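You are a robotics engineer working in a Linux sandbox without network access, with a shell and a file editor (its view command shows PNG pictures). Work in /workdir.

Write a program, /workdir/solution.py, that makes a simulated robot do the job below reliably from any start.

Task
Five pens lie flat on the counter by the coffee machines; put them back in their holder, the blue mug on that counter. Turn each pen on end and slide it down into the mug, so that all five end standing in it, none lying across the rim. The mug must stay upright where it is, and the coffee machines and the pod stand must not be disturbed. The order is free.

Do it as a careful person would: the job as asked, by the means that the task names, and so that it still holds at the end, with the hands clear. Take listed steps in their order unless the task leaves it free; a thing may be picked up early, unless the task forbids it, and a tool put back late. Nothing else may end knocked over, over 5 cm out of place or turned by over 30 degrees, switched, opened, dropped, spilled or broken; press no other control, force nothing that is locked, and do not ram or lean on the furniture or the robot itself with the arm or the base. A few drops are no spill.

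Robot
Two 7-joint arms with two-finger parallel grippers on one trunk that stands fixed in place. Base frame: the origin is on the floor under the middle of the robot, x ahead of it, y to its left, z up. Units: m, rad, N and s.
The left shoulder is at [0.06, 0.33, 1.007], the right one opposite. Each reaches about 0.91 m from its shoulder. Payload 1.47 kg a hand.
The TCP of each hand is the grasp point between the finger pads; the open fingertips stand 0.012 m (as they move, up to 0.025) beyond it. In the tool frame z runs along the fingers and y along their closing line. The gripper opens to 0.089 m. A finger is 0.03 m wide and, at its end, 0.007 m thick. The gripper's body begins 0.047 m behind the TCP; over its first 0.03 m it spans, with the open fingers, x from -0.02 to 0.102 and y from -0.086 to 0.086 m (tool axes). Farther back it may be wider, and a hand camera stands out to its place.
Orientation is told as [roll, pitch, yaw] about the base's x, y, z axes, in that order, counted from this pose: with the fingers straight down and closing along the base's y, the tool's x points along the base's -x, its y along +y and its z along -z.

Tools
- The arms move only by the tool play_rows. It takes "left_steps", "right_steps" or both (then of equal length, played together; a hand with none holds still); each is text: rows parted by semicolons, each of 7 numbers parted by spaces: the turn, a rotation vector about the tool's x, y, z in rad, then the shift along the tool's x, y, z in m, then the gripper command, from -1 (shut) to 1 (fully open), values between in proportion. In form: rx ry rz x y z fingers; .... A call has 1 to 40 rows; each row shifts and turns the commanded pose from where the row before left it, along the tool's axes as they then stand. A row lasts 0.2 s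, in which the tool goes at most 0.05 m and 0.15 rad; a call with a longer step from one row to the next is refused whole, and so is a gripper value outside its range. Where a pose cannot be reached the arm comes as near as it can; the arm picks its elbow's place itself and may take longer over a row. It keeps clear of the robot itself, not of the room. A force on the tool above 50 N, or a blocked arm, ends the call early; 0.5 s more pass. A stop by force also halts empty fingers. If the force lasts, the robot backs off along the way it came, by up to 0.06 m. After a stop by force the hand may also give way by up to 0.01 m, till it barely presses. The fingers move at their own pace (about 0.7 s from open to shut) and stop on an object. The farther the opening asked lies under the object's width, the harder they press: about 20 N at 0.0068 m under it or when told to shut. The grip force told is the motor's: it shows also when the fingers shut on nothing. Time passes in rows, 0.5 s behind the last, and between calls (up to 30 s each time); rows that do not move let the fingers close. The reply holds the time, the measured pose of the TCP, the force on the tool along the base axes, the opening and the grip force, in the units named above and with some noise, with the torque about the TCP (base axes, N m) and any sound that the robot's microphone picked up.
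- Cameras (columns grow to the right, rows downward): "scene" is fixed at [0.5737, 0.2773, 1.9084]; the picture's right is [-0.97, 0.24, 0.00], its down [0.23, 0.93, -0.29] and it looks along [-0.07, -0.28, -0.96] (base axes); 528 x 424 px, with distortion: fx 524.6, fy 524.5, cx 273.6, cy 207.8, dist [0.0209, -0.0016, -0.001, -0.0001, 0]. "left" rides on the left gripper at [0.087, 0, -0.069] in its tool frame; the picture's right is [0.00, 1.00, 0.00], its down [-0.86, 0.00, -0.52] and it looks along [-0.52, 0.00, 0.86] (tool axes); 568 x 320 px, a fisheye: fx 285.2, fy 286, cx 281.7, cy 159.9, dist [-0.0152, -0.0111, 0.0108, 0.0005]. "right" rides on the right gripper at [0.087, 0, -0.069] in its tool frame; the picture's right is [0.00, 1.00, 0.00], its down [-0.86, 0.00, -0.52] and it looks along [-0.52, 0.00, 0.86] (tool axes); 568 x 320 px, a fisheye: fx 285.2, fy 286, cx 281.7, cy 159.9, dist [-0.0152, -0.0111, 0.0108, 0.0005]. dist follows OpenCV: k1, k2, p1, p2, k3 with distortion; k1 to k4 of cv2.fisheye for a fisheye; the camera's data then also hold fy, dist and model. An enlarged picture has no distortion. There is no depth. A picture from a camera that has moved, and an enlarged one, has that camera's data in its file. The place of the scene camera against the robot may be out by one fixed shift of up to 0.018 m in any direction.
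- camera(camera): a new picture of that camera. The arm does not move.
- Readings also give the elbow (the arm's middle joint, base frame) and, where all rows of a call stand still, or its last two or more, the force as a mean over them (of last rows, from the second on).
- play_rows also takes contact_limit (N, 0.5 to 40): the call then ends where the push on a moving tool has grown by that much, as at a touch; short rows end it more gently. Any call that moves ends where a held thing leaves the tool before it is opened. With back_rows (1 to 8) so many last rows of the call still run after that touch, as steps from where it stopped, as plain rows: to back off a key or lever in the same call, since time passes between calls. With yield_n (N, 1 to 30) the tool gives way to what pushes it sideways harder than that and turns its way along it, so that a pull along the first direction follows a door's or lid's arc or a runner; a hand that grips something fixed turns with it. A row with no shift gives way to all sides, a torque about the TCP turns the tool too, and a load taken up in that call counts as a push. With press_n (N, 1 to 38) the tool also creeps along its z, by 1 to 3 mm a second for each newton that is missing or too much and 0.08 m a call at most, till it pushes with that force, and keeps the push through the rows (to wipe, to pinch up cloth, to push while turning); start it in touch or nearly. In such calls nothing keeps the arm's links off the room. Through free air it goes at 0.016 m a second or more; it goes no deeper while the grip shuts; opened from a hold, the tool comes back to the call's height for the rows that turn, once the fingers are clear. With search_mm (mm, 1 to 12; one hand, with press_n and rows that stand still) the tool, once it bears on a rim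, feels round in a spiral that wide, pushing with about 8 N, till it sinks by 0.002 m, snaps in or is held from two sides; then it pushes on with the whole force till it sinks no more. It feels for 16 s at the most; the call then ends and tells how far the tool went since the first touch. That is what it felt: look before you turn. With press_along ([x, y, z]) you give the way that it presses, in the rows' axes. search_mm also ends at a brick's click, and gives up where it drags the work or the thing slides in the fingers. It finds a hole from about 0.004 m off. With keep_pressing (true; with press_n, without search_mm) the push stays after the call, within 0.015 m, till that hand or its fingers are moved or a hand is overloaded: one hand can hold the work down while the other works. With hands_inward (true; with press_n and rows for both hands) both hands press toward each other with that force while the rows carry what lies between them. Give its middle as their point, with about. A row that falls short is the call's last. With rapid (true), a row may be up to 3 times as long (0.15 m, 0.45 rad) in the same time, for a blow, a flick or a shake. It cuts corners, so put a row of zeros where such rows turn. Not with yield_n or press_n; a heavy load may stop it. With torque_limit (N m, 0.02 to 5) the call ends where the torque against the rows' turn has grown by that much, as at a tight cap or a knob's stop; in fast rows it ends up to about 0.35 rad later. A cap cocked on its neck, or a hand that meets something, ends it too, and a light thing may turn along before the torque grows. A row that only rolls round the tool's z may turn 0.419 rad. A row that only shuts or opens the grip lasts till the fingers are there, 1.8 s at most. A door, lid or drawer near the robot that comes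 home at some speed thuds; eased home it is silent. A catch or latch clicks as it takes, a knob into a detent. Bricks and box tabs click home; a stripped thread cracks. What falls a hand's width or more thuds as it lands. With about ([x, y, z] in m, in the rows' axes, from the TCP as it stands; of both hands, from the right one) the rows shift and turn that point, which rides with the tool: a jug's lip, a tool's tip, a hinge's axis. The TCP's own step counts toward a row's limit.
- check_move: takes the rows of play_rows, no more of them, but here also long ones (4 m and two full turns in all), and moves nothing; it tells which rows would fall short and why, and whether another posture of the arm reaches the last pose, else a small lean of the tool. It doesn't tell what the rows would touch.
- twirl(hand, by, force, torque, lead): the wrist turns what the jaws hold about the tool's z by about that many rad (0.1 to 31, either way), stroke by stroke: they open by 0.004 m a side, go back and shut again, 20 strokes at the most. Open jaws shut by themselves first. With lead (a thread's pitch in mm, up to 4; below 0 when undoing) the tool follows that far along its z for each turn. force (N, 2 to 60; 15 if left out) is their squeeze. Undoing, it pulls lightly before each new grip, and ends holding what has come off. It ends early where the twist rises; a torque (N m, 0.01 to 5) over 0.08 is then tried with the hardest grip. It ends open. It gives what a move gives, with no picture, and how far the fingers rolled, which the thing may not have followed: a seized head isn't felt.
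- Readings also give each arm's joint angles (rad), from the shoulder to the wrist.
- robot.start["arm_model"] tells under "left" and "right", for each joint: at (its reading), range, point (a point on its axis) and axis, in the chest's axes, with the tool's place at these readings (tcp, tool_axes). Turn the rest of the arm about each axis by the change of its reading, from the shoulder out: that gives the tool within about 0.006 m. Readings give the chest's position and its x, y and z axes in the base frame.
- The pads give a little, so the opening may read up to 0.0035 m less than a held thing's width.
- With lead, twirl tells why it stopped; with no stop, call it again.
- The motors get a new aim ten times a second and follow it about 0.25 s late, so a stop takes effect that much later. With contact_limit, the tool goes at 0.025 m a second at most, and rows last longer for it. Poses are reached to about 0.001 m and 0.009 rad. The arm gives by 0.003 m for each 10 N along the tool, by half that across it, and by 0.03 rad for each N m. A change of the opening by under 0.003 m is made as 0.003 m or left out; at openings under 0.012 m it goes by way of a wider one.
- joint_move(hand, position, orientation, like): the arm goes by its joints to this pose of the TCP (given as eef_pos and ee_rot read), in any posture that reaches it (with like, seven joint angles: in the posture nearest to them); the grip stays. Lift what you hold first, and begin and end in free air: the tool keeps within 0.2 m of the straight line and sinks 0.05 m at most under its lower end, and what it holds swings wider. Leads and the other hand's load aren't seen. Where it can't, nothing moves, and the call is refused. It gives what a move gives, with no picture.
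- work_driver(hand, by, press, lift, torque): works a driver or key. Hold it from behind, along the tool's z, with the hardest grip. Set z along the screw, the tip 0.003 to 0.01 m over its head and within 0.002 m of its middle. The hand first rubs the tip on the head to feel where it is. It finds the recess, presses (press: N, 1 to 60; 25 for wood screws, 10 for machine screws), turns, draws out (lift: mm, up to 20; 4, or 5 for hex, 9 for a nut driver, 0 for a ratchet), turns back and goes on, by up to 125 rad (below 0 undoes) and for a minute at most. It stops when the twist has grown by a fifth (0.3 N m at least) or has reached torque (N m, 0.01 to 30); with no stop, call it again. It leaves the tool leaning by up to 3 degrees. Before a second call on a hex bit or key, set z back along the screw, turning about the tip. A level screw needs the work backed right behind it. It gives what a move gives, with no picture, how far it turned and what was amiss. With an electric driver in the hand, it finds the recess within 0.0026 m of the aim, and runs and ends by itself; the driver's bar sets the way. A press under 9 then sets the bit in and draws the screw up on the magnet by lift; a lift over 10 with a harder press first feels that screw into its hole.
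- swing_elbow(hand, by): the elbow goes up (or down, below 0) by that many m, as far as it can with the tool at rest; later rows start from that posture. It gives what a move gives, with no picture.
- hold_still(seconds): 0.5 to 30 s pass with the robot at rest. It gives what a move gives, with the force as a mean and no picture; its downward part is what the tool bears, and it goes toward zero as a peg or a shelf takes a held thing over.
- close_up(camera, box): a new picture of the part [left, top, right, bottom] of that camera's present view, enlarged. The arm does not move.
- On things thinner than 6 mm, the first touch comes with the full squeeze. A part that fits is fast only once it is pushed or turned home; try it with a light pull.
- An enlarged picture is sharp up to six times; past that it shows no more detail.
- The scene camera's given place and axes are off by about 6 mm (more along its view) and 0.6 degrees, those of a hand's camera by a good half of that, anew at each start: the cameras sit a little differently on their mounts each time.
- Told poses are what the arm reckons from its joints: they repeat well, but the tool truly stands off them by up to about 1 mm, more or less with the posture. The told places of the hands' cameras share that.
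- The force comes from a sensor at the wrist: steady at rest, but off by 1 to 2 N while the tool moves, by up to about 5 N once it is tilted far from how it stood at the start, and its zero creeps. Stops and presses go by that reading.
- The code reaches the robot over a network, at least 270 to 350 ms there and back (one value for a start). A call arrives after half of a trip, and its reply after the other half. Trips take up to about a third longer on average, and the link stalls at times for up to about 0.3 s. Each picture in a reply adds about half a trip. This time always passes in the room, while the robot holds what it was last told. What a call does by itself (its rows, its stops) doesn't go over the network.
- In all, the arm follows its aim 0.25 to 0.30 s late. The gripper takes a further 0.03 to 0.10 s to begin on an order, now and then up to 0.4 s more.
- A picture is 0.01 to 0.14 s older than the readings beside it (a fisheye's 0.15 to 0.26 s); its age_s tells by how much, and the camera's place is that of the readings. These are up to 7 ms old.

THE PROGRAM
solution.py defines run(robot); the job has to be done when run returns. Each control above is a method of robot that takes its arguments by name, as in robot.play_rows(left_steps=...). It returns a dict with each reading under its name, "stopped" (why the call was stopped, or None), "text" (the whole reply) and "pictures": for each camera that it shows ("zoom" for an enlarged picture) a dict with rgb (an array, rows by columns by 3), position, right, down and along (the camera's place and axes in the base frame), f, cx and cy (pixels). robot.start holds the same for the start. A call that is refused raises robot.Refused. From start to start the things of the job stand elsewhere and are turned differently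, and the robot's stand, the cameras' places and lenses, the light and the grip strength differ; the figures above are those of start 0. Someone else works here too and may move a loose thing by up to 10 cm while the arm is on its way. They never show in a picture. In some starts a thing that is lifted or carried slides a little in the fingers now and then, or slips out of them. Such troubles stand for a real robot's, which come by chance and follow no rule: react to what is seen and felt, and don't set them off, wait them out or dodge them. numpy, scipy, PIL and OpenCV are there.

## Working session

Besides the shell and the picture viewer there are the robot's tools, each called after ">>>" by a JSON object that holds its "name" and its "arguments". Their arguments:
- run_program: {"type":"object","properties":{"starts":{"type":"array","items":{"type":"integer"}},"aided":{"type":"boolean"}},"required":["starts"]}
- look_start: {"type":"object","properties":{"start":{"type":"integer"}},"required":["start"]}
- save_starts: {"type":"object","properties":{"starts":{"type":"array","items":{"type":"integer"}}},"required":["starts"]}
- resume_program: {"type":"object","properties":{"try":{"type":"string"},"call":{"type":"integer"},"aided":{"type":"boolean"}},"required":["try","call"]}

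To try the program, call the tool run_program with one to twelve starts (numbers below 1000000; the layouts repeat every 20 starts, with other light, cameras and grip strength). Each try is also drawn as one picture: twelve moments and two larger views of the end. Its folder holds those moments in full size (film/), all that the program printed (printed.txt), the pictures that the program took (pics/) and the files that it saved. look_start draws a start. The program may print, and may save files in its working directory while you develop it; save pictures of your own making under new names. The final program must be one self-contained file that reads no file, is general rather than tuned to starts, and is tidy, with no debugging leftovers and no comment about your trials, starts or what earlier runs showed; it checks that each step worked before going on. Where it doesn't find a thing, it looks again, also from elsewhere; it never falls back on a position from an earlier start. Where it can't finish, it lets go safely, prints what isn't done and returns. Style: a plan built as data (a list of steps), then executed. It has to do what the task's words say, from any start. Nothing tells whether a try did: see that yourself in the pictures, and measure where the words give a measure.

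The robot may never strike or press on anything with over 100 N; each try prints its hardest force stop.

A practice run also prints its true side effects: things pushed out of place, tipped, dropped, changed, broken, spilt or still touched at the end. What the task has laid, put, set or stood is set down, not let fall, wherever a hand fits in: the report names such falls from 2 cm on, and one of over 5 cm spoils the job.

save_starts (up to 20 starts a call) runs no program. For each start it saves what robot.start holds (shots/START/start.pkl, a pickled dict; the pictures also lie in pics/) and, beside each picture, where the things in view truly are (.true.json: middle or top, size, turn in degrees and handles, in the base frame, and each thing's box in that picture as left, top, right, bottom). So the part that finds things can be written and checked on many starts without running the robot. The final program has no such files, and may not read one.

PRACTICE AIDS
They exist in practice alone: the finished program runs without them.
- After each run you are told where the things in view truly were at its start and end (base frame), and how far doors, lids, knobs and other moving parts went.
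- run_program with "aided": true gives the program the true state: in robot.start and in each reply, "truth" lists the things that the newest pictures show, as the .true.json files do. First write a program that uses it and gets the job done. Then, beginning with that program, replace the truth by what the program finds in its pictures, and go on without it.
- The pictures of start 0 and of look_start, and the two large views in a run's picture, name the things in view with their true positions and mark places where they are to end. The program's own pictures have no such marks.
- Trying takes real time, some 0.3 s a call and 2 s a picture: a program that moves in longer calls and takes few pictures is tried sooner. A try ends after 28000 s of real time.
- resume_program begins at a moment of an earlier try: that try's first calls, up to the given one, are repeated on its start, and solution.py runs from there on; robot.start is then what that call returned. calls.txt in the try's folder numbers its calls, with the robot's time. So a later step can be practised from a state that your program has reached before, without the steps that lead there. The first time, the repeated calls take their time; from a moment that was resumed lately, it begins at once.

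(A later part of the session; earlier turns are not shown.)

>>> {"name": "run_program", "arguments": {"starts": [2,4,9,15,11,12], "aided": true}}

```text
start 2: the program ran to its end; ended at 172 s after 97 calls; force stops 0; side effects: none; picture: runs/009_start2/film.png
truly, at the start (base frame, m): blue pen middle [0.685, 0.29, 0.915], turned 90.0 degrees; blue mug middle [0.608, 0.07, 0.958], turned -178.0 degrees; black pen middle [0.685, 0.23, 0.915], turned 90.0 degrees; red pen middle [0.685, 0.17, 0.915], turned 90.0 degrees; blue pen middle [0.575, -0.108, 0.915], turned -90.0 degrees; black pen middle [0.575, -0.168, 0.915], turned -90.0 degrees; dishwasher start key middle [0.474, 0.044, 0.826], slid to -0.0 (shut 0.0, open 0.002); dishwasher cancel key middle [0.474, 0.114, 0.826], slid to -0.0 (shut 0.0, open 0.002)
truly, at the end (base frame, m): blue pen middle [0.653, 0.071, 0.985], turned -91.0 degrees; blue mug middle [0.608, 0.07, 0.958], turned -178.0 degrees; black pen middle [0.636, 0.096, 0.986], turned -89.0 degrees; red pen middle [0.685, 0.17, 0.915], turned 90.0 degrees; blue pen middle [0.575, -0.108, 0.915], turned -90.0 degrees; black pen middle [0.575, -0.168, 0.915], turned -90.0 degrees; glass carafe middle [0.838, 0.299, 1.008], turned 155.0 degrees; carafe brewer lid middle [0.905, 0.288, 1.215], turned to -0.0 degrees (shut 0.0, open 75.0); pod brewer lid middle [0.905, 0.145, 1.215], turned to -0.0 degrees (shut 0.0, open 75.0); dishwasher cancel key middle [0.474, 0.114, 0.826], slid to -0.0 (shut 0.0, open 0.002); pod brewer six oz key middle [0.912, 0.177, 1.231], slid to -0.0 (shut 0.0, open 0.002); pod brewer ten oz key middle [0.912, 0.113, 1.231], slid to -0.0 (shut 0.0, open 0.002); dishwasher start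 key middle [0.474, 0.044, 0.826], slid to -0.0 (shut 0.0, open 0.002); morning roast coffee pod middle [0.848, -0.077, 1.147], turned -149.0 degrees; morning roast coffee pod middle [0.848, -0.077, 1.208], turned -148.0 degrees; vanilla coffee pod middle [0.848, -0.077, 1.024], turned -148.0 degrees
truly, parts that move: dishwasher start key slides from 0 (shut) to 2 (open) mm: -0 at the start, -0 to -0 on the way, -0 at the end; dishwasher cancel key slides from 0 (shut) to 2 (open) mm: -0 at the start, -0 to -0 on the way, -0 at the end; carafe brewer lid turns from 0 (shut) to 75 (open) degrees: -0 at the start, -0 to -0 on the way, -0 at the end; pod brewer lid turns from 0 (shut) to 75 (open) degrees: -0 at the start, -0 to -0 on the way, -0 at the end; pod carousel rack turns from 0 (shut) to 360 (open) degrees: -0 at the start, -0 to -0 on the way, -0 at the end; carafe brewer twenty-two oz key slides from 0 (shut) to 2 (open) mm: -0 at the start, -0 to -0 on the way, -0 at the end; carafe brewer sixteen oz key slides from 0 (shut) to 2 (open) mm: -0 at the start, -0 to -0 on the way, -0 at the end; pod brewer six oz key slides from 0 (shut) to 2 (open) mm: -0 at the start, -0 to -0 on the way, -0 at the end

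start 4: the program ran to its end; ended at 290 s after 153 calls; force stops 0; side effects: none; picture: runs/009_start4/film.png
truly, at the start (base frame, m): blue pen middle [0.685, 0.19, 0.915], turned 90.0 degrees; blue mug middle [0.623, -0.038, 0.958], turned 61.0 degrees; black pen middle [0.685, 0.13, 0.915], turned 90.0 degrees; red pen middle [0.685, 0.07, 0.915], turned 90.0 degrees; blue pen middle [0.575, -0.208, 0.915], turned -90.0 degrees; black pen middle [0.575, -0.268, 0.915], turned -90.0 degrees
truly, at the end (base frame, m): blue pen middle [0.64, -0.054, 0.985], turned -101.0 degrees; blue mug middle [0.623, -0.038, 0.958], turned 61.0 degrees; black pen middle [0.619, -0.028, 0.985], turned -101.0 degrees; red pen middle [0.616, -0.043, 0.977], turned 77.0 degrees; blue pen middle [0.593, -0.07, 0.985], turned 93.0 degrees; black pen middle [0.59, -0.043, 0.985], turned 90.0 degrees; morning roast coffee pod middle [0.848, -0.177, 1.147], turned -149.0 degrees; morning roast coffee pod middle [0.848, -0.177, 1.208], turned -148.0 degrees; vanilla coffee pod middle [0.848, -0.177, 1.024], turned -148.0 degrees; decaf coffee pod middle [0.889, -0.243, 1.208], turned 32.0 degrees; morning roast coffee pod middle [0.894, -0.147, 1.147], turned -148.0 degrees; caramel coffee pod middle [0.894, -0.147, 1.085], turned -148.0 degrees; pod carousel rack middle [0.915, -0.18, 1.084], turned to -0.0 degrees (shut 0.0, open 360.0); morning roast coffee pod middle [0.941, -0.118, 1.147], turned -148.0 degrees; morning roast coffee pod middle [0.941, -0.118, 1.085], turned -148.0 degrees; glass carafe middle [0.838, 0.199, 1.008], turned 155.0 degrees
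truly, parts that move: carafe brewer lid turns from 0 (shut) to 75 (open) degrees: -0 at the start, -0 to -0 on the way, -0 at the end; pod brewer lid turns from 0 (shut) to 75 (open) degrees: -0 at the start, -0 to -0 on the way, -0 at the end; dishwasher cancel key slides from 0 (shut) to 2 (open) mm: -0 at the start, -0 to -0 on the way, -0 at the end; dishwasher start key slides from 0 (shut) to 2 (open) mm: -0 at the start, -0 to -0 on the way, -0 at the end; pod carousel rack turns from 0 (shut) to 360 (open) degrees: -0 at the start, -0 to -0 on the way, -0 at the end; carafe brewer twenty-two oz key slides from 0 (shut) to 2 (open) mm: -0 at the start, -0 to -0 on the way, -0 at the end; pod brewer six oz key slides from 0 (shut) to 2 (open) mm: -0 at the start, -0 to -0 on the way, -0 at the end; carafe brewer sixteen oz key slides from 0 (shut) to 2 (open) mm: -0 at the start, -0 to -0 on the way, -0 at the end

start 9: the program ran to its end; ended at 221 s after 117 calls; force stops 0; side effects: none; picture: runs/009_start9/film.png
truly, at the start (base frame, m): blue pen middle [0.685, 0.19, 0.915], turned 90.0 degrees; blue mug middle [0.577, -0.031, 0.958], turned -36.0 degrees; black pen middle [0.685, 0.13, 0.915], turned 90.0 degrees; red pen middle [0.685, 0.07, 0.915], turned 90.0 degrees; blue pen middle [0.575, -0.208, 0.915], turned -90.0 degrees; black pen middle [0.575, -0.268, 0.915], turned -90.0 degrees; dishwasher cancel key middle [0.474, 0.014, 0.826], slid to -0.0 (shut 0.0, open 0.002); dishwasher start key middle [0.474, -0.056, 0.826], slid to -0.0 (shut 0.0, open 0.002)
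truly, at the end (base frame, m): blue pen middle [0.588, -0.021, 0.985], turned -101.0 degrees; blue mug middle [0.577, -0.031, 0.958], turned -36.0 degrees; black pen middle [0.569, 0.006, 0.985], turned -101.0 degrees; red pen middle [0.685, 0.07, 0.915], turned 90.0 degrees; blue pen middle [0.538, -0.008, 0.985], turned 95.0 degrees; black pen middle [0.564, -0.047, 0.985], turned 98.0 degrees; morning roast coffee pod middle [0.848, -0.176, 1.147], turned -149.0 degrees; morning roast coffee pod middle [0.848, -0.176, 1.208], turned -148.0 degrees; vanilla coffee pod middle [0.848, -0.176, 1.024], turned -148.0 degrees; decaf coffee pod middle [0.889, -0.242, 1.208], turned 32.0 degrees; morning roast coffee pod middle [0.895, -0.147, 1.147], turned -148.0 degrees; caramel coffee pod middle [0.894, -0.147, 1.085], turned -148.0 degrees; pod carousel rack middle [0.915, -0.18, 1.084], turned to -0.0 degrees (shut 0.0, open 360.0); dishwasher cancel key middle [0.474, 0.014, 0.826], slid to -0.0 (shut 0.0, open 0.002); morning roast coffee pod middle [0.941, -0.118, 1.147], turned -148.0 degrees; morning roast coffee pod middle [0.941, -0.118, 1.085], turned -148.0 degrees
truly, parts that move: dishwasher cancel key slides from 0 (shut) to 2 (open) mm: -0 at the start, -0 to -0 on the way, -0 at the end; dishwasher start key slides from 0 (shut) to 2 (open) mm: -0 at the start, -0 to -0 on the way, -0 at the end; carafe brewer lid turns from 0 (shut) to 75 (open) degrees: -0 at the start, -0 to -0 on the way, -0 at the end; pod brewer lid turns from 0 (shut) to 75 (open) degrees: -0 at the start, -0 to -0 on the way, -0 at the end; pod brewer ten oz key slides from 0 (shut) to 2 (open) mm: -0 at the start, -0 to -0 on the way, -0 at the end; pod carousel rack turns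 from 0 (shut) to 360 (open) degrees: -0 at the start, -0 to -0 on the way, -0 at the end; carafe brewer twenty-two oz key slides from 0 (shut) to 2 (open) mm: -0 at the start, -0 to -0 on the way, -0 at the end; carafe brewer sixteen oz key slides from 0 (shut) to 2 (open) mm: -0 at the start, -0 to -0 on the way, -0 at the end

start 15: the program ran to its end; ended at 275 s after 160 calls; force stops 1, the hardest at 51 N; side effects: none; picture: runs/009_start15/film.png
truly, at the start (base frame, m): blue pen middle [0.685, 0.24, 0.915], turned 90.0 degrees; blue mug middle [0.706, 0.018, 0.958], turned 66.0 degrees; black pen middle [0.685, 0.18, 0.915], turned 90.0 degrees; red pen middle [0.685, 0.12, 0.915], turned 90.0 degrees; blue pen middle [0.575, -0.158, 0.915], turned -90.0 degrees; black pen middle [0.575, -0.218, 0.915], turned -90.0 degrees
truly, at the end (base frame, m): blue pen middle [0.724, 0.0, 0.985], turned -95.0 degrees; blue mug middle [0.706, 0.018, 0.958], turned 66.0 degrees; black pen middle [0.707, 0.008, 0.977], turned -72.0 degrees; red pen middle [0.705, -0.025, 0.985], turned -95.0 degrees; blue pen middle [0.676, 0.017, 0.985], turned 70.0 degrees; black pen middle [0.665, -0.262, 0.915], turned -105.0 degrees; morning roast coffee pod middle [0.848, -0.127, 1.147], turned -149.0 degrees; morning roast coffee pod middle [0.848, -0.127, 1.208], turned -148.0 degrees; glass carafe middle [0.838, 0.249, 1.008], turned 155.0 degrees; decaf coffee pod middle [0.889, -0.193, 1.208], turned 32.0 degrees; carafe brewer lid middle [0.905, 0.238, 1.215], turned to -0.0 degrees (shut 0.0, open 75.0); vanilla coffee pod middle [0.848, -0.127, 1.024], turned -148.0 degrees; pod brewer lid middle [0.905, 0.095, 1.215], turned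 to -0.0 degrees (shut 0.0, open 75.0); dishwasher cancel key middle [0.474, 0.064, 0.826], slid to -0.0 (shut 0.0, open 0.002); pod brewer eight oz key middle [0.912, 0.095, 1.231], slid to -0.0 (shut 0.0, open 0.002); morning roast coffee pod middle [0.894, -0.097, 1.147], turned -148.0 degrees
truly, parts that move: dishwasher cancel key slides from 0 (shut) to 2 (open) mm: -0 at the start, -0 to -0 on the way, -0 at the end; dishwasher start key slides from 0 (shut) to 2 (open) mm: -0 at the start, -0 to -0 on the way, -0 at the end; pod carousel rack turns from 0 (shut) to 360 (open) degrees: -0 at the start, -0 to -0 on the way, -0 at the end; carafe brewer lid turns from 0 (shut) to 75 (open) degrees: -0 at the start, -0 to -0 on the way, -0 at the end; pod brewer lid turns from 0 (shut) to 75 (open) degrees: -0 at the start, -0 to -0 on the way, -0 at the end; carafe brewer twenty-two oz key slides from 0 (shut) to 2 (open) mm: -0 at the start, -0 to -0 on the way, -0 at the end; pod brewer six oz key slides from 0 (shut) to 2 (open) mm: -0 at the start, -0 to -0 on the way, -0 at the end; carafe brewer sixteen oz key slides from 0 (shut) to 2 (open) mm: -0 at the start, -0 to -0 on the way, -0 at the end

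start 11: the program ran to its end; ended at 176 s after 97 calls; force stops 0; side effects: none; picture: runs/009_start11/film.png
truly, at the start (base frame, m): blue pen middle [0.685, 0.24, 0.915], turned 90.0 degrees; blue mug middle [0.634, 0.0, 0.958], turned -90.0 degrees; black pen middle [0.685, 0.18, 0.915], turned 90.0 degrees; red pen middle [0.685, 0.12, 0.915], turned 90.0 degrees; blue pen middle [0.575, -0.158, 0.915], turned -90.0 degrees; black pen middle [0.575, -0.218, 0.915], turned -90.0 degrees; dishwasher start key middle [0.474, -0.006, 0.826], slid to -0.0 (shut 0.0, open 0.002); dishwasher cancel key middle [0.474, 0.064, 0.826], slid to -0.0 (shut 0.0, open 0.002)
truly, at the end (base frame, m): blue pen middle [0.66, 0.019, 0.985], turned -94.0 degrees; blue mug middle [0.634, 0.0, 0.958], turned -90.0 degrees; black pen middle [0.645, 0.044, 0.986], turned -93.0 degrees; red pen middle [0.685, 0.12, 0.915], turned 90.0 degrees; blue pen middle [0.575, -0.158, 0.915], turned -90.0 degrees; black pen middle [0.575, -0.218, 0.915], turned -90.0 degrees; glass carafe middle [0.838, 0.249, 1.008], turned 155.0 degrees; carafe brewer lid middle [0.905, 0.238, 1.215], turned to -0.0 degrees (shut 0.0, open 75.0); pod brewer lid middle [0.905, 0.095, 1.215], turned to -0.0 degrees (shut 0.0, open 75.0); dishwasher cancel key middle [0.474, 0.064, 0.826], slid to -0.0 (shut 0.0, open 0.002); pod brewer eight oz key middle [0.912, 0.095, 1.231], slid to -0.0 (shut 0.0, open 0.002); morning roast coffee pod middle [0.848, -0.127, 1.147], turned -149.0 degrees; morning roast coffee pod middle [0.848, -0.127, 1.208], turned -148.0 degrees; pod brewer ten oz key middle [0.912, 0.063, 1.231], slid to -0.0 (shut 0.0, open 0.002); vanilla coffee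 pod middle [0.848, -0.127, 1.024], turned -148.0 degrees; decaf coffee pod middle [0.889, -0.193, 1.208], turned 32.0 degrees
truly, parts that move: dishwasher start key slides from 0 (shut) to 2 (open) mm: -0 at the start, -0 to -0 on the way, -0 at the end; dishwasher cancel key slides from 0 (shut) to 2 (open) mm: -0 at the start, -0 to -0 on the way, -0 at the end; pod brewer lid turns from 0 (shut) to 75 (open) degrees: -0 at the start, -0 to -0 on the way, -0 at the end; pod carousel rack turns from 0 (shut) to 360 (open) degrees: -0 at the start, -0 to -0 on the way, -0 at the end; carafe brewer lid turns from 0 (shut) to 75 (open) degrees: -0 at the start, -0 to -0 on the way, -0 at the end; carafe brewer twenty-two oz key slides from 0 (shut) to 2 (open) mm: -0 at the start, -0 to -0 on the way, -0 at the end; carafe brewer sixteen oz key slides from 0 (shut) to 2 (open) mm: -0 at the start, -0 to -0 on the way, -0 at the end; pod brewer six oz key slides from 0 (shut) to 2 (open) mm: -0 at the start, -0 to -0 on the way, -0 at the end

start 12: the program ran to its end; ended at 278 s after 144 calls; force stops 0; side effects: none; picture: runs/009_start12/film.png
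truly, at the start (base frame, m): blue pen middle [0.685, 0.19, 0.915], turned 90.0 degrees; blue mug middle [0.697, -0.062, 0.958], turned 89.0 degrees; black pen middle [0.685, 0.13, 0.915], turned 90.0 degrees; red pen middle [0.685, 0.07, 0.915], turned 90.0 degrees; blue pen middle [0.575, -0.208, 0.915], turned -90.0 degrees; black pen middle [0.575, -0.268, 0.915], turned -90.0 degrees; dishwasher cancel key middle [0.474, 0.014, 0.826], slid to -0.0 (shut 0.0, open 0.002)
truly, at the end (base frame, m): blue pen middle [0.704, -0.073, 0.976], turned -111.0 degrees; blue mug middle [0.697, -0.061, 0.958], turned 89.0 degrees; black pen middle [0.682, -0.061, 0.984], turned -96.0 degrees; red pen middle [0.708, -0.105, 0.986], turned -100.0 degrees; blue pen middle [0.694, -0.068, 0.977], turned 90.0 degrees; black pen middle [0.674, -0.067, 0.985], turned 85.0 degrees; morning roast coffee pod middle [0.848, -0.177, 1.147], turned -149.0 degrees; morning roast coffee pod middle [0.848, -0.177, 1.208], turned -148.0 degrees; vanilla coffee pod middle [0.848, -0.177, 1.024], turned -148.0 degrees; decaf coffee pod middle [0.889, -0.243, 1.208], turned 32.0 degrees; glass carafe middle [0.838, 0.199, 1.008], turned 155.0 degrees; morning roast coffee pod middle [0.894, -0.147, 1.147], turned -148.0 degrees; dishwasher cancel key middle [0.474, 0.014, 0.826], slid to -0.0 (shut 0.0, open 0.002); caramel coffee pod middle [0.894, -0.147, 1.085], turned -148.0 degrees; pod carousel rack middle [0.915, -0.18, 1.084], turned to -0.0 degrees (shut 0.0, open 360.0); carafe brewer lid middle [0.905, 0.188, 1.215], turned to -0.0 degrees (shut 0.0, open 75.0)
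truly, parts that move: dishwasher cancel key slides from 0 (shut) to 2 (open) mm: -0 at the start, -0 to -0 on the way, -0 at the end; carafe brewer lid turns from 0 (shut) to 75 (open) degrees: -0 at the start, -0 to -0 on the way, -0 at the end; pod brewer six oz key slides from 0 (shut) to 2 (open) mm: -0 at the start, -0 to -0 on the way, -0 at the end; pod brewer lid turns from 0 (shut) to 75 (open) degrees: -0 at the start, -0 to -0 on the way, -0 at the end; pod brewer eight oz key slides from 0 (shut) to 2 (open) mm: -0 at the start, -0 to -0 on the way, -0 at the end; pod brewer ten oz key slides from 0 (shut) to 2 (open) mm: -0 at the start, -0 to -0 on the way, -0 at the end; dishwasher start key slides from 0 (shut) to 2 (open) mm: -0 at the start, -0 to -0 on the way, -0 at the end; pod carousel rack turns from 0 (shut) to 360 (open) degrees: -0 at the start, -0 to -0 on the way, -0 at the end
```

```bash
cd /workdir/runs; for d in $(ls -d 009*); do echo $d; grep -E "SETBACK|MOVED|NO GRASP" $d/log.txt | cut -c1-260; grep "^   T" $d/log.txt | awk '{$1="";$2="";$NF="";$(NF-1)="";print}' | tr -d '. ' | sed 's/pen//' | uniq | tr '\n' ' ' | cut -c1-10; grep "^   M" $d/log.txt | cut -d' ' -f6- | uniq; done
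```

```text
009_start11
SETBACK the left arm fell short pen 2
SETBACK the left arm fell short pen 2
SETBACK the left arm fell short pen 2
SETBACK the left arm fell short pen 2
SETBACK the left arm fell short pen 2
SETBACK the left arm fell short pen 2
blue[26058
[0.634, 0.0, 0.958] -90.0
009_start12
NO GRASP 0
blue[24-05
[0.697, -0.062, 0.958] 89.0
[0.698, -0.058, 0.958] 89.0
[0.698, -0.059, 0.958] 89.0
[0.697, -0.061, 0.958] 89.0
009_start15
SETBACK the left arm was stopped in row 4 (left hand): the held thing left the tool; the commanded pose is now the measured one pen 0
SETBACK the right arm was stopped in row 5 (right hand): the held thing left the tool; the commanded pose is now the measured one pen 4
MOVED low [('blu', 0.724, 0.0, 0.985, -95.0, 167), ('blu', 0.706, 0.018, 0.958, 66.0, 0), ('bla', 0.707, 0.008, 0.977, -72.0, 147), ('red', 0.705, -0.025, 0.985, -95.0, 169), ('blu', 0.676, 0.017, 0.985, 70.0, 11), ('bla', 0.665, -0.262, 0.915, -105.0, 90)]
SETBACK moved pen 4
SETBACK the left arm was stopped in row 17 (right hand): the force on the tool passed its limit at 51 N (the readings are from after the stop) (hand on the other arm); the commanded pose is now the measured one pen 4
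blue[23059
[0.706, 0.018, 0.958] 66.0
009_start2
SETBACK the left arm fell short pen 2
SETBACK the left arm fell short pen 2
SETBACK the left arm fell short pen 2
SETBACK the left arm fell short pen 2
SETBACK the left arm fell short pen 2
SETBACK the left arm fell short pen 2
blue[26159
[0.608, 0.07, 0.958] -178.0
009_start4
MOVED low [('blu', 0.64, -0.054, 0.985, -101.0, 168), ('blu', 0.623, -0.038, 0.958, 61.0, 0), ('bla', 0.619, -0.028, 0.986, -101.0, 169), ('red', 0.701, 0.129, 0.915, -72.0, 90), ('blu', 0.575, -0.208, 0.915, -90.0, 90), ('bla', 0.575, -0.268, 0.915, -90.0, 90
SETBACK moved pen 2
NO GRASP 0
blue[25-05
[0.623, -0.038, 0.958] 61.0
009_start9
NO GRASP 1
blue[25058
[0.577, -0.031, 0.958] -36.0
```

```bash
cd /workdir; ls; ls dev runs; cat dev/p1_head.py; cat dev/p3_room.py
```

```text
dev
m0.png
m1.png
pics
runs
shots
solution.py
start0
dev:
base.py
camlib.py
e1.py
e2.py
e3.py
e4.py
e5.py
e6.py
mont.py
p1_head.py
p3_room.py

runs:
002_start3
003_start0
004_start0
005_start0
006_start0
007_start1
008_start1
008_start2
008_start3
009_start11
009_start12
009_start15
009_start2
009_start4
009_start9
"""Stand the five pens that lie on the counter in the blue mug.

Each pen is pinched near one end with the hand leaning along it, so that half a
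roll of the wrist turns it on end. It is lowered till it touches the mug's floor
and leant outward against the rim, which keeps the middle free for the next one.
"""
import itertools
import re
from dataclasses import dataclass, field, replace
from typing import NamedTuple

import cv2
import numpy as np
from scipy import ndimage
from scipy.spatial.transform import Rotation

# Sizes in metres; heights are in the base frame.
COUNTER_Z = 0.91
PEN_COUNT, PEN_LENGTH, CAP_LENGTH, PEN_RADIUS = 5, 0.14, 0.04, 0.0055
PEN_Z = COUNTER_Z + PEN_RADIUS
MUG_RADIUS, MUG_BORE, HANDLE_REACH = 0.039, 0.035, 0.078
RIM_Z, MUG_FLOOR_Z = COUNTER_Z + 0.095, COUNTER_Z + 0.0055
FOOT_RING = 0.013               # how far from the mug's middle a pen's foot is set
OVER_PENS_Z = MUG_FLOOR_Z + PEN_LENGTH + 0.012

# What stands behind the pens, as boxes from the counter's front left corner.
FIXTURES = [
    ((0.255, -0.29, 0.000), (0.55, 0.00, 0.035)),       # drip trays
    ((0.275, -0.29, 0.200), (0.55, 0.00, 0.340)),       # brewer heads
    ((0.380, -0.29, 0.000), (0.55, 0.00, 0.200)),       # brewer backs
    ((0.260, -0.14, 0.030), (0.40, 0.00, 0.190)),       # carafe
    ((0.210, -0.045, 0.04), (0.27, 0.00, 0.180)),       # carafe handle
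    ((0.305, -0.51, 0.000), (0.52, -0.29, 0.350)),      # pod stand
    ((-0.02, 0.200, 0.000), (0.55, 0.22, 0.500)),       # side of the fridge
]
FREE_DEPTH, FREE_WIDTH = 0.25, 0.60     # the bare counter between that corner and the sink

SIDE = {"left": 1, "right": -1}
FULL_OPENING, PICK_OPENING, RELEASE_OPENING, SHUT = 0.089, 0.028, 0.021, 0.0
FINGER_CORNER = np.array([-0.015, 0.0, 0.0246])     # lowest point of a leaning hand, tool axes
ARM_REACH, WRIST_LENGTH, WRIST_OFFSET = 0.64, 0.247, 0.076
UP = np.array([0.0, 0.0, 1.0])
deg = np.radians


class Setback(Exception):
    """A step did not work out; the plan is made anew from a fresh look."""


# ---------------------------------------------------------------- geometry

class Pose(NamedTuple):
    pos: np.ndarray
    rot: np.ndarray

    def to_base(self, points):
        return np.asarray(points) @ self.rot.T + self.pos

    def to_tool(self, points):
        return (np.asarray(points) - self.pos) @ self.rot

    def shifted(self, by):
        return Pose(self.pos + by, self.rot)

    def at_height(self, z):
        return self.shifted((z - self.pos[2]) * UP)

    def turned(self, rotvec, about):
        turn = Rotation.from_rotvec(rotvec).as_matrix()
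        return Pose(about + turn @ (self.pos - about), turn @ self.rot)

    def rolled(self, angle):
        return self.turned(angle * self.rot[:, 2], self.pos)


def unit(vector):
    return vector / np.linalg.norm(vector, axis=-1, keepdims=True)


def level(angle):
    """Level unit vectors with the given headings."""
    return np.stack([np.cos(angle), np.sin(angle), np.zeros_like(angle)], axis=-1)


def heading_of(vector):
    return np.arctan2(vector[..., 1], vector[..., 0])


def wrap(angle):
    return (angle + np.pi) % (2 * np.pi) - np.pi


def with_z(point, z):
    return np.array([point[0], point[1], z])


def leaning_hand(heading, lean):
    """Tool axes with the fingers leaning from straight down toward a heading, camera on top."""
    along = np.sin(lean) * level(heading) - np.cos(lean) * UP
    across = np.cos(lean) * level(heading) + np.sin(lean) * UP
    return np.column_stack([across, np.cross(along, across), along])


def interpolate(path, shift, turn):
    """The poses along a path, after its first, at most a shift and a turn apart."""
    poses = []
    for a, b in zip(path, path[1:]):
        rotvec = Rotation.from_matrix(a.rot.T @ b.rot).as_rotvec()
        count = int(np.ceil(max(np.linalg.norm(b.pos - a.pos) / shift, np.linalg.norm(rotvec) / turn, 1)))
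        poses += [Pose(a.pos + t * (b.pos - a.pos), a.rot @ Rotation.from_rotvec(t * rotvec).as_matrix())
                  for t in np.arange(1, count + 1) / count]
    return poses


def segment_distance(points, a, b):
    t = np.clip((points - a) @ (b - a) / ((b - a) @ (b - a)), 0, 1)
    return np.linalg.norm(points - a - t[..., None] * (b - a), axis=-1)


def pen_gap(pen, other):
    """The air between two pens, each given by its two ends."""
    return segment_distance(np.linspace(*pen, 30), *other).min() - 2 * PEN_RADIUS


# ---------------------------------------------------------------- clearance

def hand_boxes(opening):
    """The hand as boxes (middles, half sizes) in the tool's axes."""
    half = opening / 2
    spans = np.array([
        [(-0.015, half, -0.020), (0.015, half + 0.013, 0.025)],                 # fingers
        [(-0.015, -half - 0.013, -0.020), (0.015, -half, 0.025)],
        [(-0.015, -half - 0.032, -0.035), (0.015, half + 0.032, -0.014)],       # links
        [(-0.012, -half - 0.056, -0.070), (0.012, half + 0.056, -0.030)],       # knuckles
        [(-0.022, -0.057, -0.090), (0.037, 0.057, -0.046)],                     # body
        [(-0.038, -0.057, -0.160), (0.040, 0.057, -0.090)],
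        [(-0.056, -0.021, -0.122), (-0.030, 0.021, -0.078)],
        [(0.035, -0.020, -0.125), (0.117, 0.020, -0.060)],                      # camera
        [(-0.050, -0.050, -0.300), (0.050, 0.050, -0.160)],                     # wrist
    ])
    return spans.mean(axis=1), (spans[:, 1] - spans[:, 0]) / 2


def box_surface(low, high, spacing):
    axes = [np.linspace(a, b, int((b - a) / spacing) + 2) for a, b in zip(low, high)]
    points = np.stack(np.meshgrid(*axes), axis=-1).reshape(-1, 3)
    return points[(np.isclose(points, low) | np.isclose(points, high)).any(axis=1)]


def balls(points, radius):
    return np.column_stack([points, np.full(len(points), radius)])


def pen_balls(pens):
    return np.vstack([np.empty((0, 4))] + [balls(np.linspace(*pen, 20), PEN_RADIUS) for pen in pens])


def mug_balls(mug):
    ring = mug.middle + 0.037 * level(deg(np.arange(0, 360, 10)))
    wall = np.vstack([ring + z * UP for z in np.linspace(COUNTER_Z + 0.005, RIM_Z - 0.002, 8)])
    return np.vstack([balls(wall, 0.002), balls(handle_line(mug.middle, mug.handle), 0.008)])


def fixture_balls(corner):
    return balls(np.vstack([box_surface(corner + low, corner + high, 0.025) for low, high in FIXTURES]), 0.008)


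def clearance(path, opening, obstacles, held=None):
    """The least gap along a path between obstacle balls and the hand, with the pen it may hold."""
    middles, halves = hand_boxes(opening)
    least = 0.05
    for pose in [path[0]] + interpolate(path, 0.015, 0.15):
        points = pose.to_tool(obstacles[:, :3])
        near = (np.abs(points - (0.03, 0, -0.08)) < (0.17, 0.13, 0.27)).all(axis=1)
        if near.any():
            points, radii = points[near], obstacles[near, 3]
            outside = np.maximum(np.abs(points[:, None] - middles) - halves, 0)
            least = min(least, (np.linalg.norm(outside, axis=2).min(axis=1) - radii).min())
            if held is not None:
                least = min(least, (segment_distance(points, *held) - radii).min() - PEN_RADIUS)
        if least < 0:
            break
    return least


def shoulder(hand):
    return np.array([0.06, 0.33 * SIDE[hand], 1.007])


def within_reach(hand, pose):
    """A quick test of the distance from shoulder to wrist, ahead of asking the robot."""
    along = pose.rot[:, 2]
    wrist = pose.pos - WRIST_LENGTH * along - shoulder(hand)
    beside = np.linalg.norm(wrist - (wrist @ along) * along)
    return np.hypot(wrist @ along, beside - WRIST_OFFSET) < ARM_REACH


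# ---------------------------------------------------------------- the arms

class Arm:
    """One arm and its gripper, moved along paths of poses."""

    LEVEL = np.diag([-1.0, 1.0, -1.0])      # the tool's axes at roll, pitch and yaw zero

    def __init__(self, robot, hand):
        self.robot, self.hand, self.side = robot, hand, SIDE[hand]
        self.opening = FULL_OPENING
        self.read(robot.start)

    def read(self, reply):
        turn = Rotation.from_euler("xyz", reply[self.hand + "_ee_rot"]).as_matrix()
        self.pose = Pose(np.array(reply[self.hand + "_eef_pos"]), turn @ self.LEVEL)
        self.width = reply[self.hand + "_gripper_width"]
        self.joints = np.array(reply[self.hand + "_joint angles"])
        self.stopped = reply["stopped"]

    def steps(self, poses):
        rows = [[*Rotation.from_matrix(a.rot.T @ b.rot).as_rotvec(), *a.to_tool(b.pos),
                 2 * self.opening / FULL_OPENING - 1] for a, b in zip(poses, poses[1:])]
        return {self.hand + "_steps": "; ".join(" ".join(f"{v:.5f}" for v in row) for row in rows)}

    def can_follow(self, path):
        """Whether the robot says that the arm gets along this path from where it is."""
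        try:
            text = self.robot.check_move(**self.steps([self.pose, *path]))["text"]
        except self.robot.Refused:
            return False
        LOG("check", self.hand, text)
        return "fall short" not in text

    def play(self, path, speed=0.15, **options):
        """Follow a path, perhaps only till something stops the arm; tell whether it got through."""
        poses = [self.pose] + interpolate([self.pose, *path], 0.2 * speed, min(0.14, speed))
        for first in range(0, len(poses) - 1, 40):
            self.read(self.robot.play_rows(**self.steps(poses[first:first + 41]), **options))
            LOG("play", self.hand, self.pose.pos, self.joints, self.width, self.stopped)
            if self.stopped:
                return False
        return True

    def move(self, path, speed=0.15):
        """Follow a path through free air to its end."""
        if not self.play(path, speed):
            raise Setback(f"the {self.hand} arm was {self.stopped}")
        if not self.is_at(path[-1]):
            raise Setback(f"the {self.hand} arm fell short")

    def feel(self, path, force, speed=0.025):
        """Follow a path slowly; tell whether a touch ended it."""
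        return not self.play(path, speed, contact_limit=force)

    def is_at(self, pose):
        turn = Rotation.from_matrix(self.pose.rot.T @ pose.rot).magnitude()
        return np.linalg.norm(self.pose.pos - pose.pos) < 0.005 and turn < 0.04

    def grip(self, opening):
        self.opening = opening
        self.read(self.robot.play_rows(**self.steps([self.pose, self.pose])))

    def holds_pen(self):
        return self.opening == SHUT and 0.006 < self.width < 0.015

    def swing_to(self, pose):
        """Go to a pose in free air by the joints, ending with the elbow up and the wrist unwound."""
        try:
            self.read(self.robot.joint_move(
                hand=self.hand, position=pose.pos.tolist(), like=[0.1, -0.3, 0.1, 2.0, -0.3, 0.6, 0.4],
                orientation=Rotation.from_matrix(pose.rot @ self.LEVEL).as_euler("xyz").tolist()))
        except self.robot.Refused as refusal:
            raise Setback(f"the {self.hand} arm can't swing back: {refusal}")
        LOG("swing", self.hand, self.pose.pos, self.joints, self.stopped)
        if not self.is_at(pose):
            raise Setback(f"the {self.hand} arm did not swing all the way")
```

```bash
cd /workdir; cat dev/e5.py; cat dev/camlib.py
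```

```text
import pickle
class Mug(NamedTuple):
    middle: np.ndarray
    handle: float
def handle_line(middle, angle):
    profile=np.array([(0.045,0.079),(0.055,0.079),(0.065,0.077),(0.072,0.07),(0.073,0.06),(0.073,0.05),(0.072,0.04),(0.065,0.031),(0.055,0.029),(0.045,0.029)])
    return middle+profile[:,:1]*level(angle)+(COUNTER_Z+profile[:,1:])*UP
import builtins
_f=open('log.txt','w')
def print(*a): builtins.print(*a,file=_f,flush=True)
def LOG(*a):
    print(*[np.round(x,3) if isinstance(x,np.ndarray) else (x[:110] if isinstance(x,str) else x) for x in a])
def run(robot):
    arms={h:Arm(robot,h) for h in SIDE}; data=[]
    for a in arms.values():
        def rd(r,a=a,orig=a.read):
            orig(r); now={}
            for o in r.get('truth',[]):
                if o['name'].endswith('pen') or 'blue mug' in o['name']:
                    if a.opening==SHUT and o['name'].endswith('pen') and np.linalg.norm(o['centre']-a.pose.pos)<0.09 and a.width>0.005:
                        print('   T',r['clock'],o['name'],np.round(a.pose.to_tool(o['centre'])*1000),o['tilt'],r[a.hand+'_finger_force'])
                    if 'mug' in o['name']: print('   M',r['clock'],o['centre'],o['yaw'])
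        a.read=rd
    def snap(cam,tag,**extra):
        r=robot.camera(camera=cam); data.append(dict(tag=tag,cam=cam,pic=r['pictures'][cam],truth=r['truth'],poses={h:tuple(a.pose) for h,a in arms.items()},**extra)); return r['truth']
    def parse(T):
        m=[o for o in T if 'blue mug' in o['name']]
        mug=Mug(with_z(np.array(m[0]['centre'])-0.0195*level(deg(m[0]['yaw'])),0),deg(m[0]['yaw'])) if m else None
        return mug,[o for o in T if o['name'].endswith('pen')]
    def brief(T): return [(o['name'][:3],*o['centre'],o['yaw'],o['tilt']) for o in T if o['name'].endswith('pen') or 'blue mug' in o['name']]
    def survey(h): return Pose(np.array([0.55,0.22*SIDE[h],1.17]),leaning_hand(-SIDE[h]*deg(10),deg(45)))
    def watch(h,mug):
        hd=-SIDE[h]*deg(55); return Pose(mug.middle-0.29*level(hd)+1.15*UP,leaning_hand(hd,deg(80)))
    mug,pens=parse(robot.start['truth']); corner=with_z([o for o in pens if 'red' in o['name']][0]['centre'],COUNTER_Z)+(-0.16,0.19,0)
    print('T0',brief(robot.start['truth']))
    for h,a in arms.items(): a.swing_to(survey(h)); a.grip(PICK_OPENING)
    k=0; standing=[]
    for attempt in range(8):
      try:
        T=snap('scene','survey'); print('SURVEY',brief(T)); mug,pens=parse(T)
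        if attempt==0:
            for h in SIDE: snap(h,'survey')
        lying=[o for o in pens if abs(o['centre'][2]-0.915)<0.003]
        k=sum(o['centre'][2]>0.96 for o in pens)
        ends=lambda o: np.array([np.array(o['centre'])+s*0.07*level(deg(o['yaw']-90)) for s in (1,-1)])
        best=None
        for o in lying:
            obst=np.vstack([mug_balls(mug),fixture_balls(corner),pen_balls(standing+[ends(q) for q in lying if q is not o])])
            e=ends(o)
            for h,(a,b),lean in itertools.product(SIDE,(e,e[::-1]),(45,40,35,50)):
                hd=heading_of(b-a); R=leaning_hand(hd,deg(lean)); g=Pose(with_z(a+0.018*unit(b-a),COUNTER_Z)-R@FINGER_CORNER,R)
                rad=heading_of(g.pos-shoulder(h)); cost=abs(wrap(hd-rad))+abs(lean-45)*0.02+(0.6 if h=='right' else 0)
                if abs(wrap(hd-rad))>1.7 or (best and cost>best[0]) or not within_reach(h,g.at_height(1.1)): continue
                if clearance([g.at_height(1.1),g],PICK_OPENING,obst)>0.006: best=(cost,h,g,o,a,b,lean)
        if not best: print('NO GRASP',len(lying)); break
        _,h,g,o,ea,eb,lean=best; arm=arms[h]; other=arms['left' if h=='right' else 'right']
        if not other.is_at(watch(other.hand,mug)): other.move([watch(other.hand,mug)])
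        arm.can_follow([g.at_height(1.1),g])
        arm.move([g.at_height(1.1)])
        def still(T): 
            m,ps=parse(T); return any(np.allclose(q['centre'],o['centre'],atol=0.003) for q in ps) and (m is None or np.allclose(m.middle,mug.middle,atol=0.003))
        T=snap(h,'hover')
        if not still(T): print('MOVED hover',brief(T)); raise Setback('moved')
        arm.move([g.shifted(0.012*UP)],0.08); T=snap(h,'low')
        if not still(T): print('MOVED low',brief(T)); raise Setback('moved')
        arm.feel([g.shifted(-0.004*UP)],3,0.012); arm.move([arm.pose.shifted(0.0008*UP)]); arm.grip(SHUT)
        P=arm.pose; held=P.to_tool([with_z(ea,PEN_Z),with_z(eb,PEN_Z)]); held[:,1]=0
        def inhand(tag):
            T=snap(h,tag,held=held); mid=arm.pose.to_base(held.mean(0)); ps=parse(T)[1]
            q=min(ps,key=lambda q:np.linalg.norm(q['centre']-mid)) if ps else None
            print('INHAND',tag,np.round(arm.pose.rot.T@(q['centre']-mid),4) if q else None,q and q['tilt'],q and q['yaw'],arm.width); return T
        inhand('gripped')
        if not arm.holds_pen(): raise Setback('empty')
        R=leaning_hand(heading_of(mug.middle-shoulder(h))+arm.side*deg(15),deg(lean))
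        spot=np.array([corner[0]+0.11,mug.middle[1]+arm.side*0.17,1.2])
        low=Pose(with_z(spot-(0.04,0,0),P.pos[2]+0.03),P.rot)
        turn=Pose(spot,R)
        arm.move([P.shifted(0.03*UP),Pose(with_z([max(P.pos[0],corner[0]+0.06),P.pos[1]],P.pos[2]+0.03),P.rot) if h=='right' else P.shifted(0.05*UP)],0.08)
        arm.move([arm.pose.at_height(1.12),turn],0.12); inhand('lifted')
        arm.move([turn.rolled(arm.side*np.pi/2),turn.rolled(arm.side*np.pi)])
        axis=arm.pose.rot@unit(held[1]-held[0]); fix=np.cross(axis,-UP)
        R=arm.pose.turned(unit(fix)*np.arccos(-axis[2]),arm.pose.pos).rot
        u=level(deg([0,72,-72,144,-144][k])); foot=mug.middle+FOOT_RING*u
        over=Pose(with_z(foot,OVER_PENS_Z)-R@held[1],R)
        arm.move([over],0.1); inhand('over'); T=snap(other.hand,'watch',held=held,holder=h)
        m,_=parse(T)
        if np.linalg.norm(m.middle-mug.middle)>0.003:
            print('MOVED mug over',brief(T)); mug=m; foot=mug.middle+FOOT_RING*u; over=Pose(with_z(foot,OVER_PENS_Z)-R@held[1],R); arm.move([over],0.1)
        arm.feel([over.shifted((RIM_Z-0.02-OVER_PENS_Z)*UP)],2.5); inhand('entered')
        if not arm.holds_pen(): raise Setback('lost')
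        arm.feel([over.shifted((MUG_FLOOR_Z-0.008-OVER_PENS_Z)*UP)],2.5); f=arm.pose.to_base(held[1]); print('FOOT',f)
        if arm.holds_pen():
            arm.play([arm.pose.turned(deg(7)*np.cross(UP,u),f).shifted(0.0005*UP)],0.05); standing.append(arm.pose.to_base(held))
        arm.grip(RELEASE_OPENING)
        arm.move([arm.pose.shifted(0.05*UP-0.015*arm.pose.rot[:,2]),arm.pose.shifted(0.1*UP-0.08*arm.pose.rot[:,2])],0.08)
        arm.opening=PICK_OPENING
        back=Pose(survey(h).pos,arm.pose.rot); arm.move([back]); arm.swing_to(survey(h)); snap(h,'after'); snap(other.hand,'after')
      except Setback as e:
        print('SETBACK',e,'pen',k)
        arm.opening=PICK_OPENING; arm.play([arm.pose.at_height(max(1.17,arm.pose.pos[2])),Pose(survey(h).pos,arm.pose.rot)]); arm.swing_to(survey(h)); snap(h,'after')
    for d in data: d['pic']['rgb']=cv2.imencode('.png',d['pic']['rgb'])[1]
    pickle.dump(data,open('data.pkl','wb'))
import numpy as np, cv2, json, pickle
def load(png):
    d=json.load(open(png[:-4]+'.json'))
    d={k:(np.array(v) if isinstance(v,list) else v) for k,v in d.items()}
    d['rgb']=cv2.imread(png)[:,:,::-1].copy(); return d
def project(c,P):
    q=np.asarray(P,float)-c['position']; x,y,z=q@c['right'],q@c['down'],q@c['along']
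    m=c.get('model'); k=c.get('dist')
    if m=='fisheye':
        r=np.hypot(x,y)+1e-12; t=np.arctan2(r,z); s=t*(1+k[0]*t**2+k[1]*t**4+k[2]*t**6+k[3]*t**8)/r
        a,b=x*s,y*s
    else:
        a,b=x/z,y/z
        if k is not None:
            r2=a*a+b*b; s=1+k[0]*r2+k[1]*r2**2+k[4]*r2**3
            a,b=a*s+2*k[2]*a*b+k[3]*(r2+2*a*a), b*s+k[2]*(r2+2*b*b)+2*k[3]*a*b
    return np.stack([c['cx']+c['f']*a,c['cy']+c.get('fy',c['f'])*b],-1)
def ray(c,uv):
    a=(uv[0]-c['cx'])/c['f']; b=(uv[1]-c['cy'])/c.get('fy',c['f']); k=c.get('dist')
    if c.get('model')=='fisheye':
        td=np.hypot(a,b)+1e-12; t=td
        for _ in range(8): t=td/(1+k[0]*t**2+k[1]*t**4+k[2]*t**6+k[3]*t**8)
        v=[a/td*np.sin(t),b/td*np.sin(t),np.cos(t)]
    else:
        if k is not None:
            s=1+k[0]*(a*a+b*b); a/=s;b/=s
        v=[a,b,1]
    v=v[0]*c['right']+v[1]*c['down']+v[2]*c['along']; return v/np.linalg.norm(v)
def topview(c,z,x0,x1,y0,y1,res):
    X,Y=np.meshgrid(np.arange(x1,x0,-res),np.arange(y1,y0,-res),indexing='ij')
    uv=project(c,np.stack([X,Y,np.full_like(X,z)],-1)).astype(np.float32)
    return cv2.remap(c['rgb'],uv[...,0],uv[...,1],cv2.INTER_LINEAR)
```

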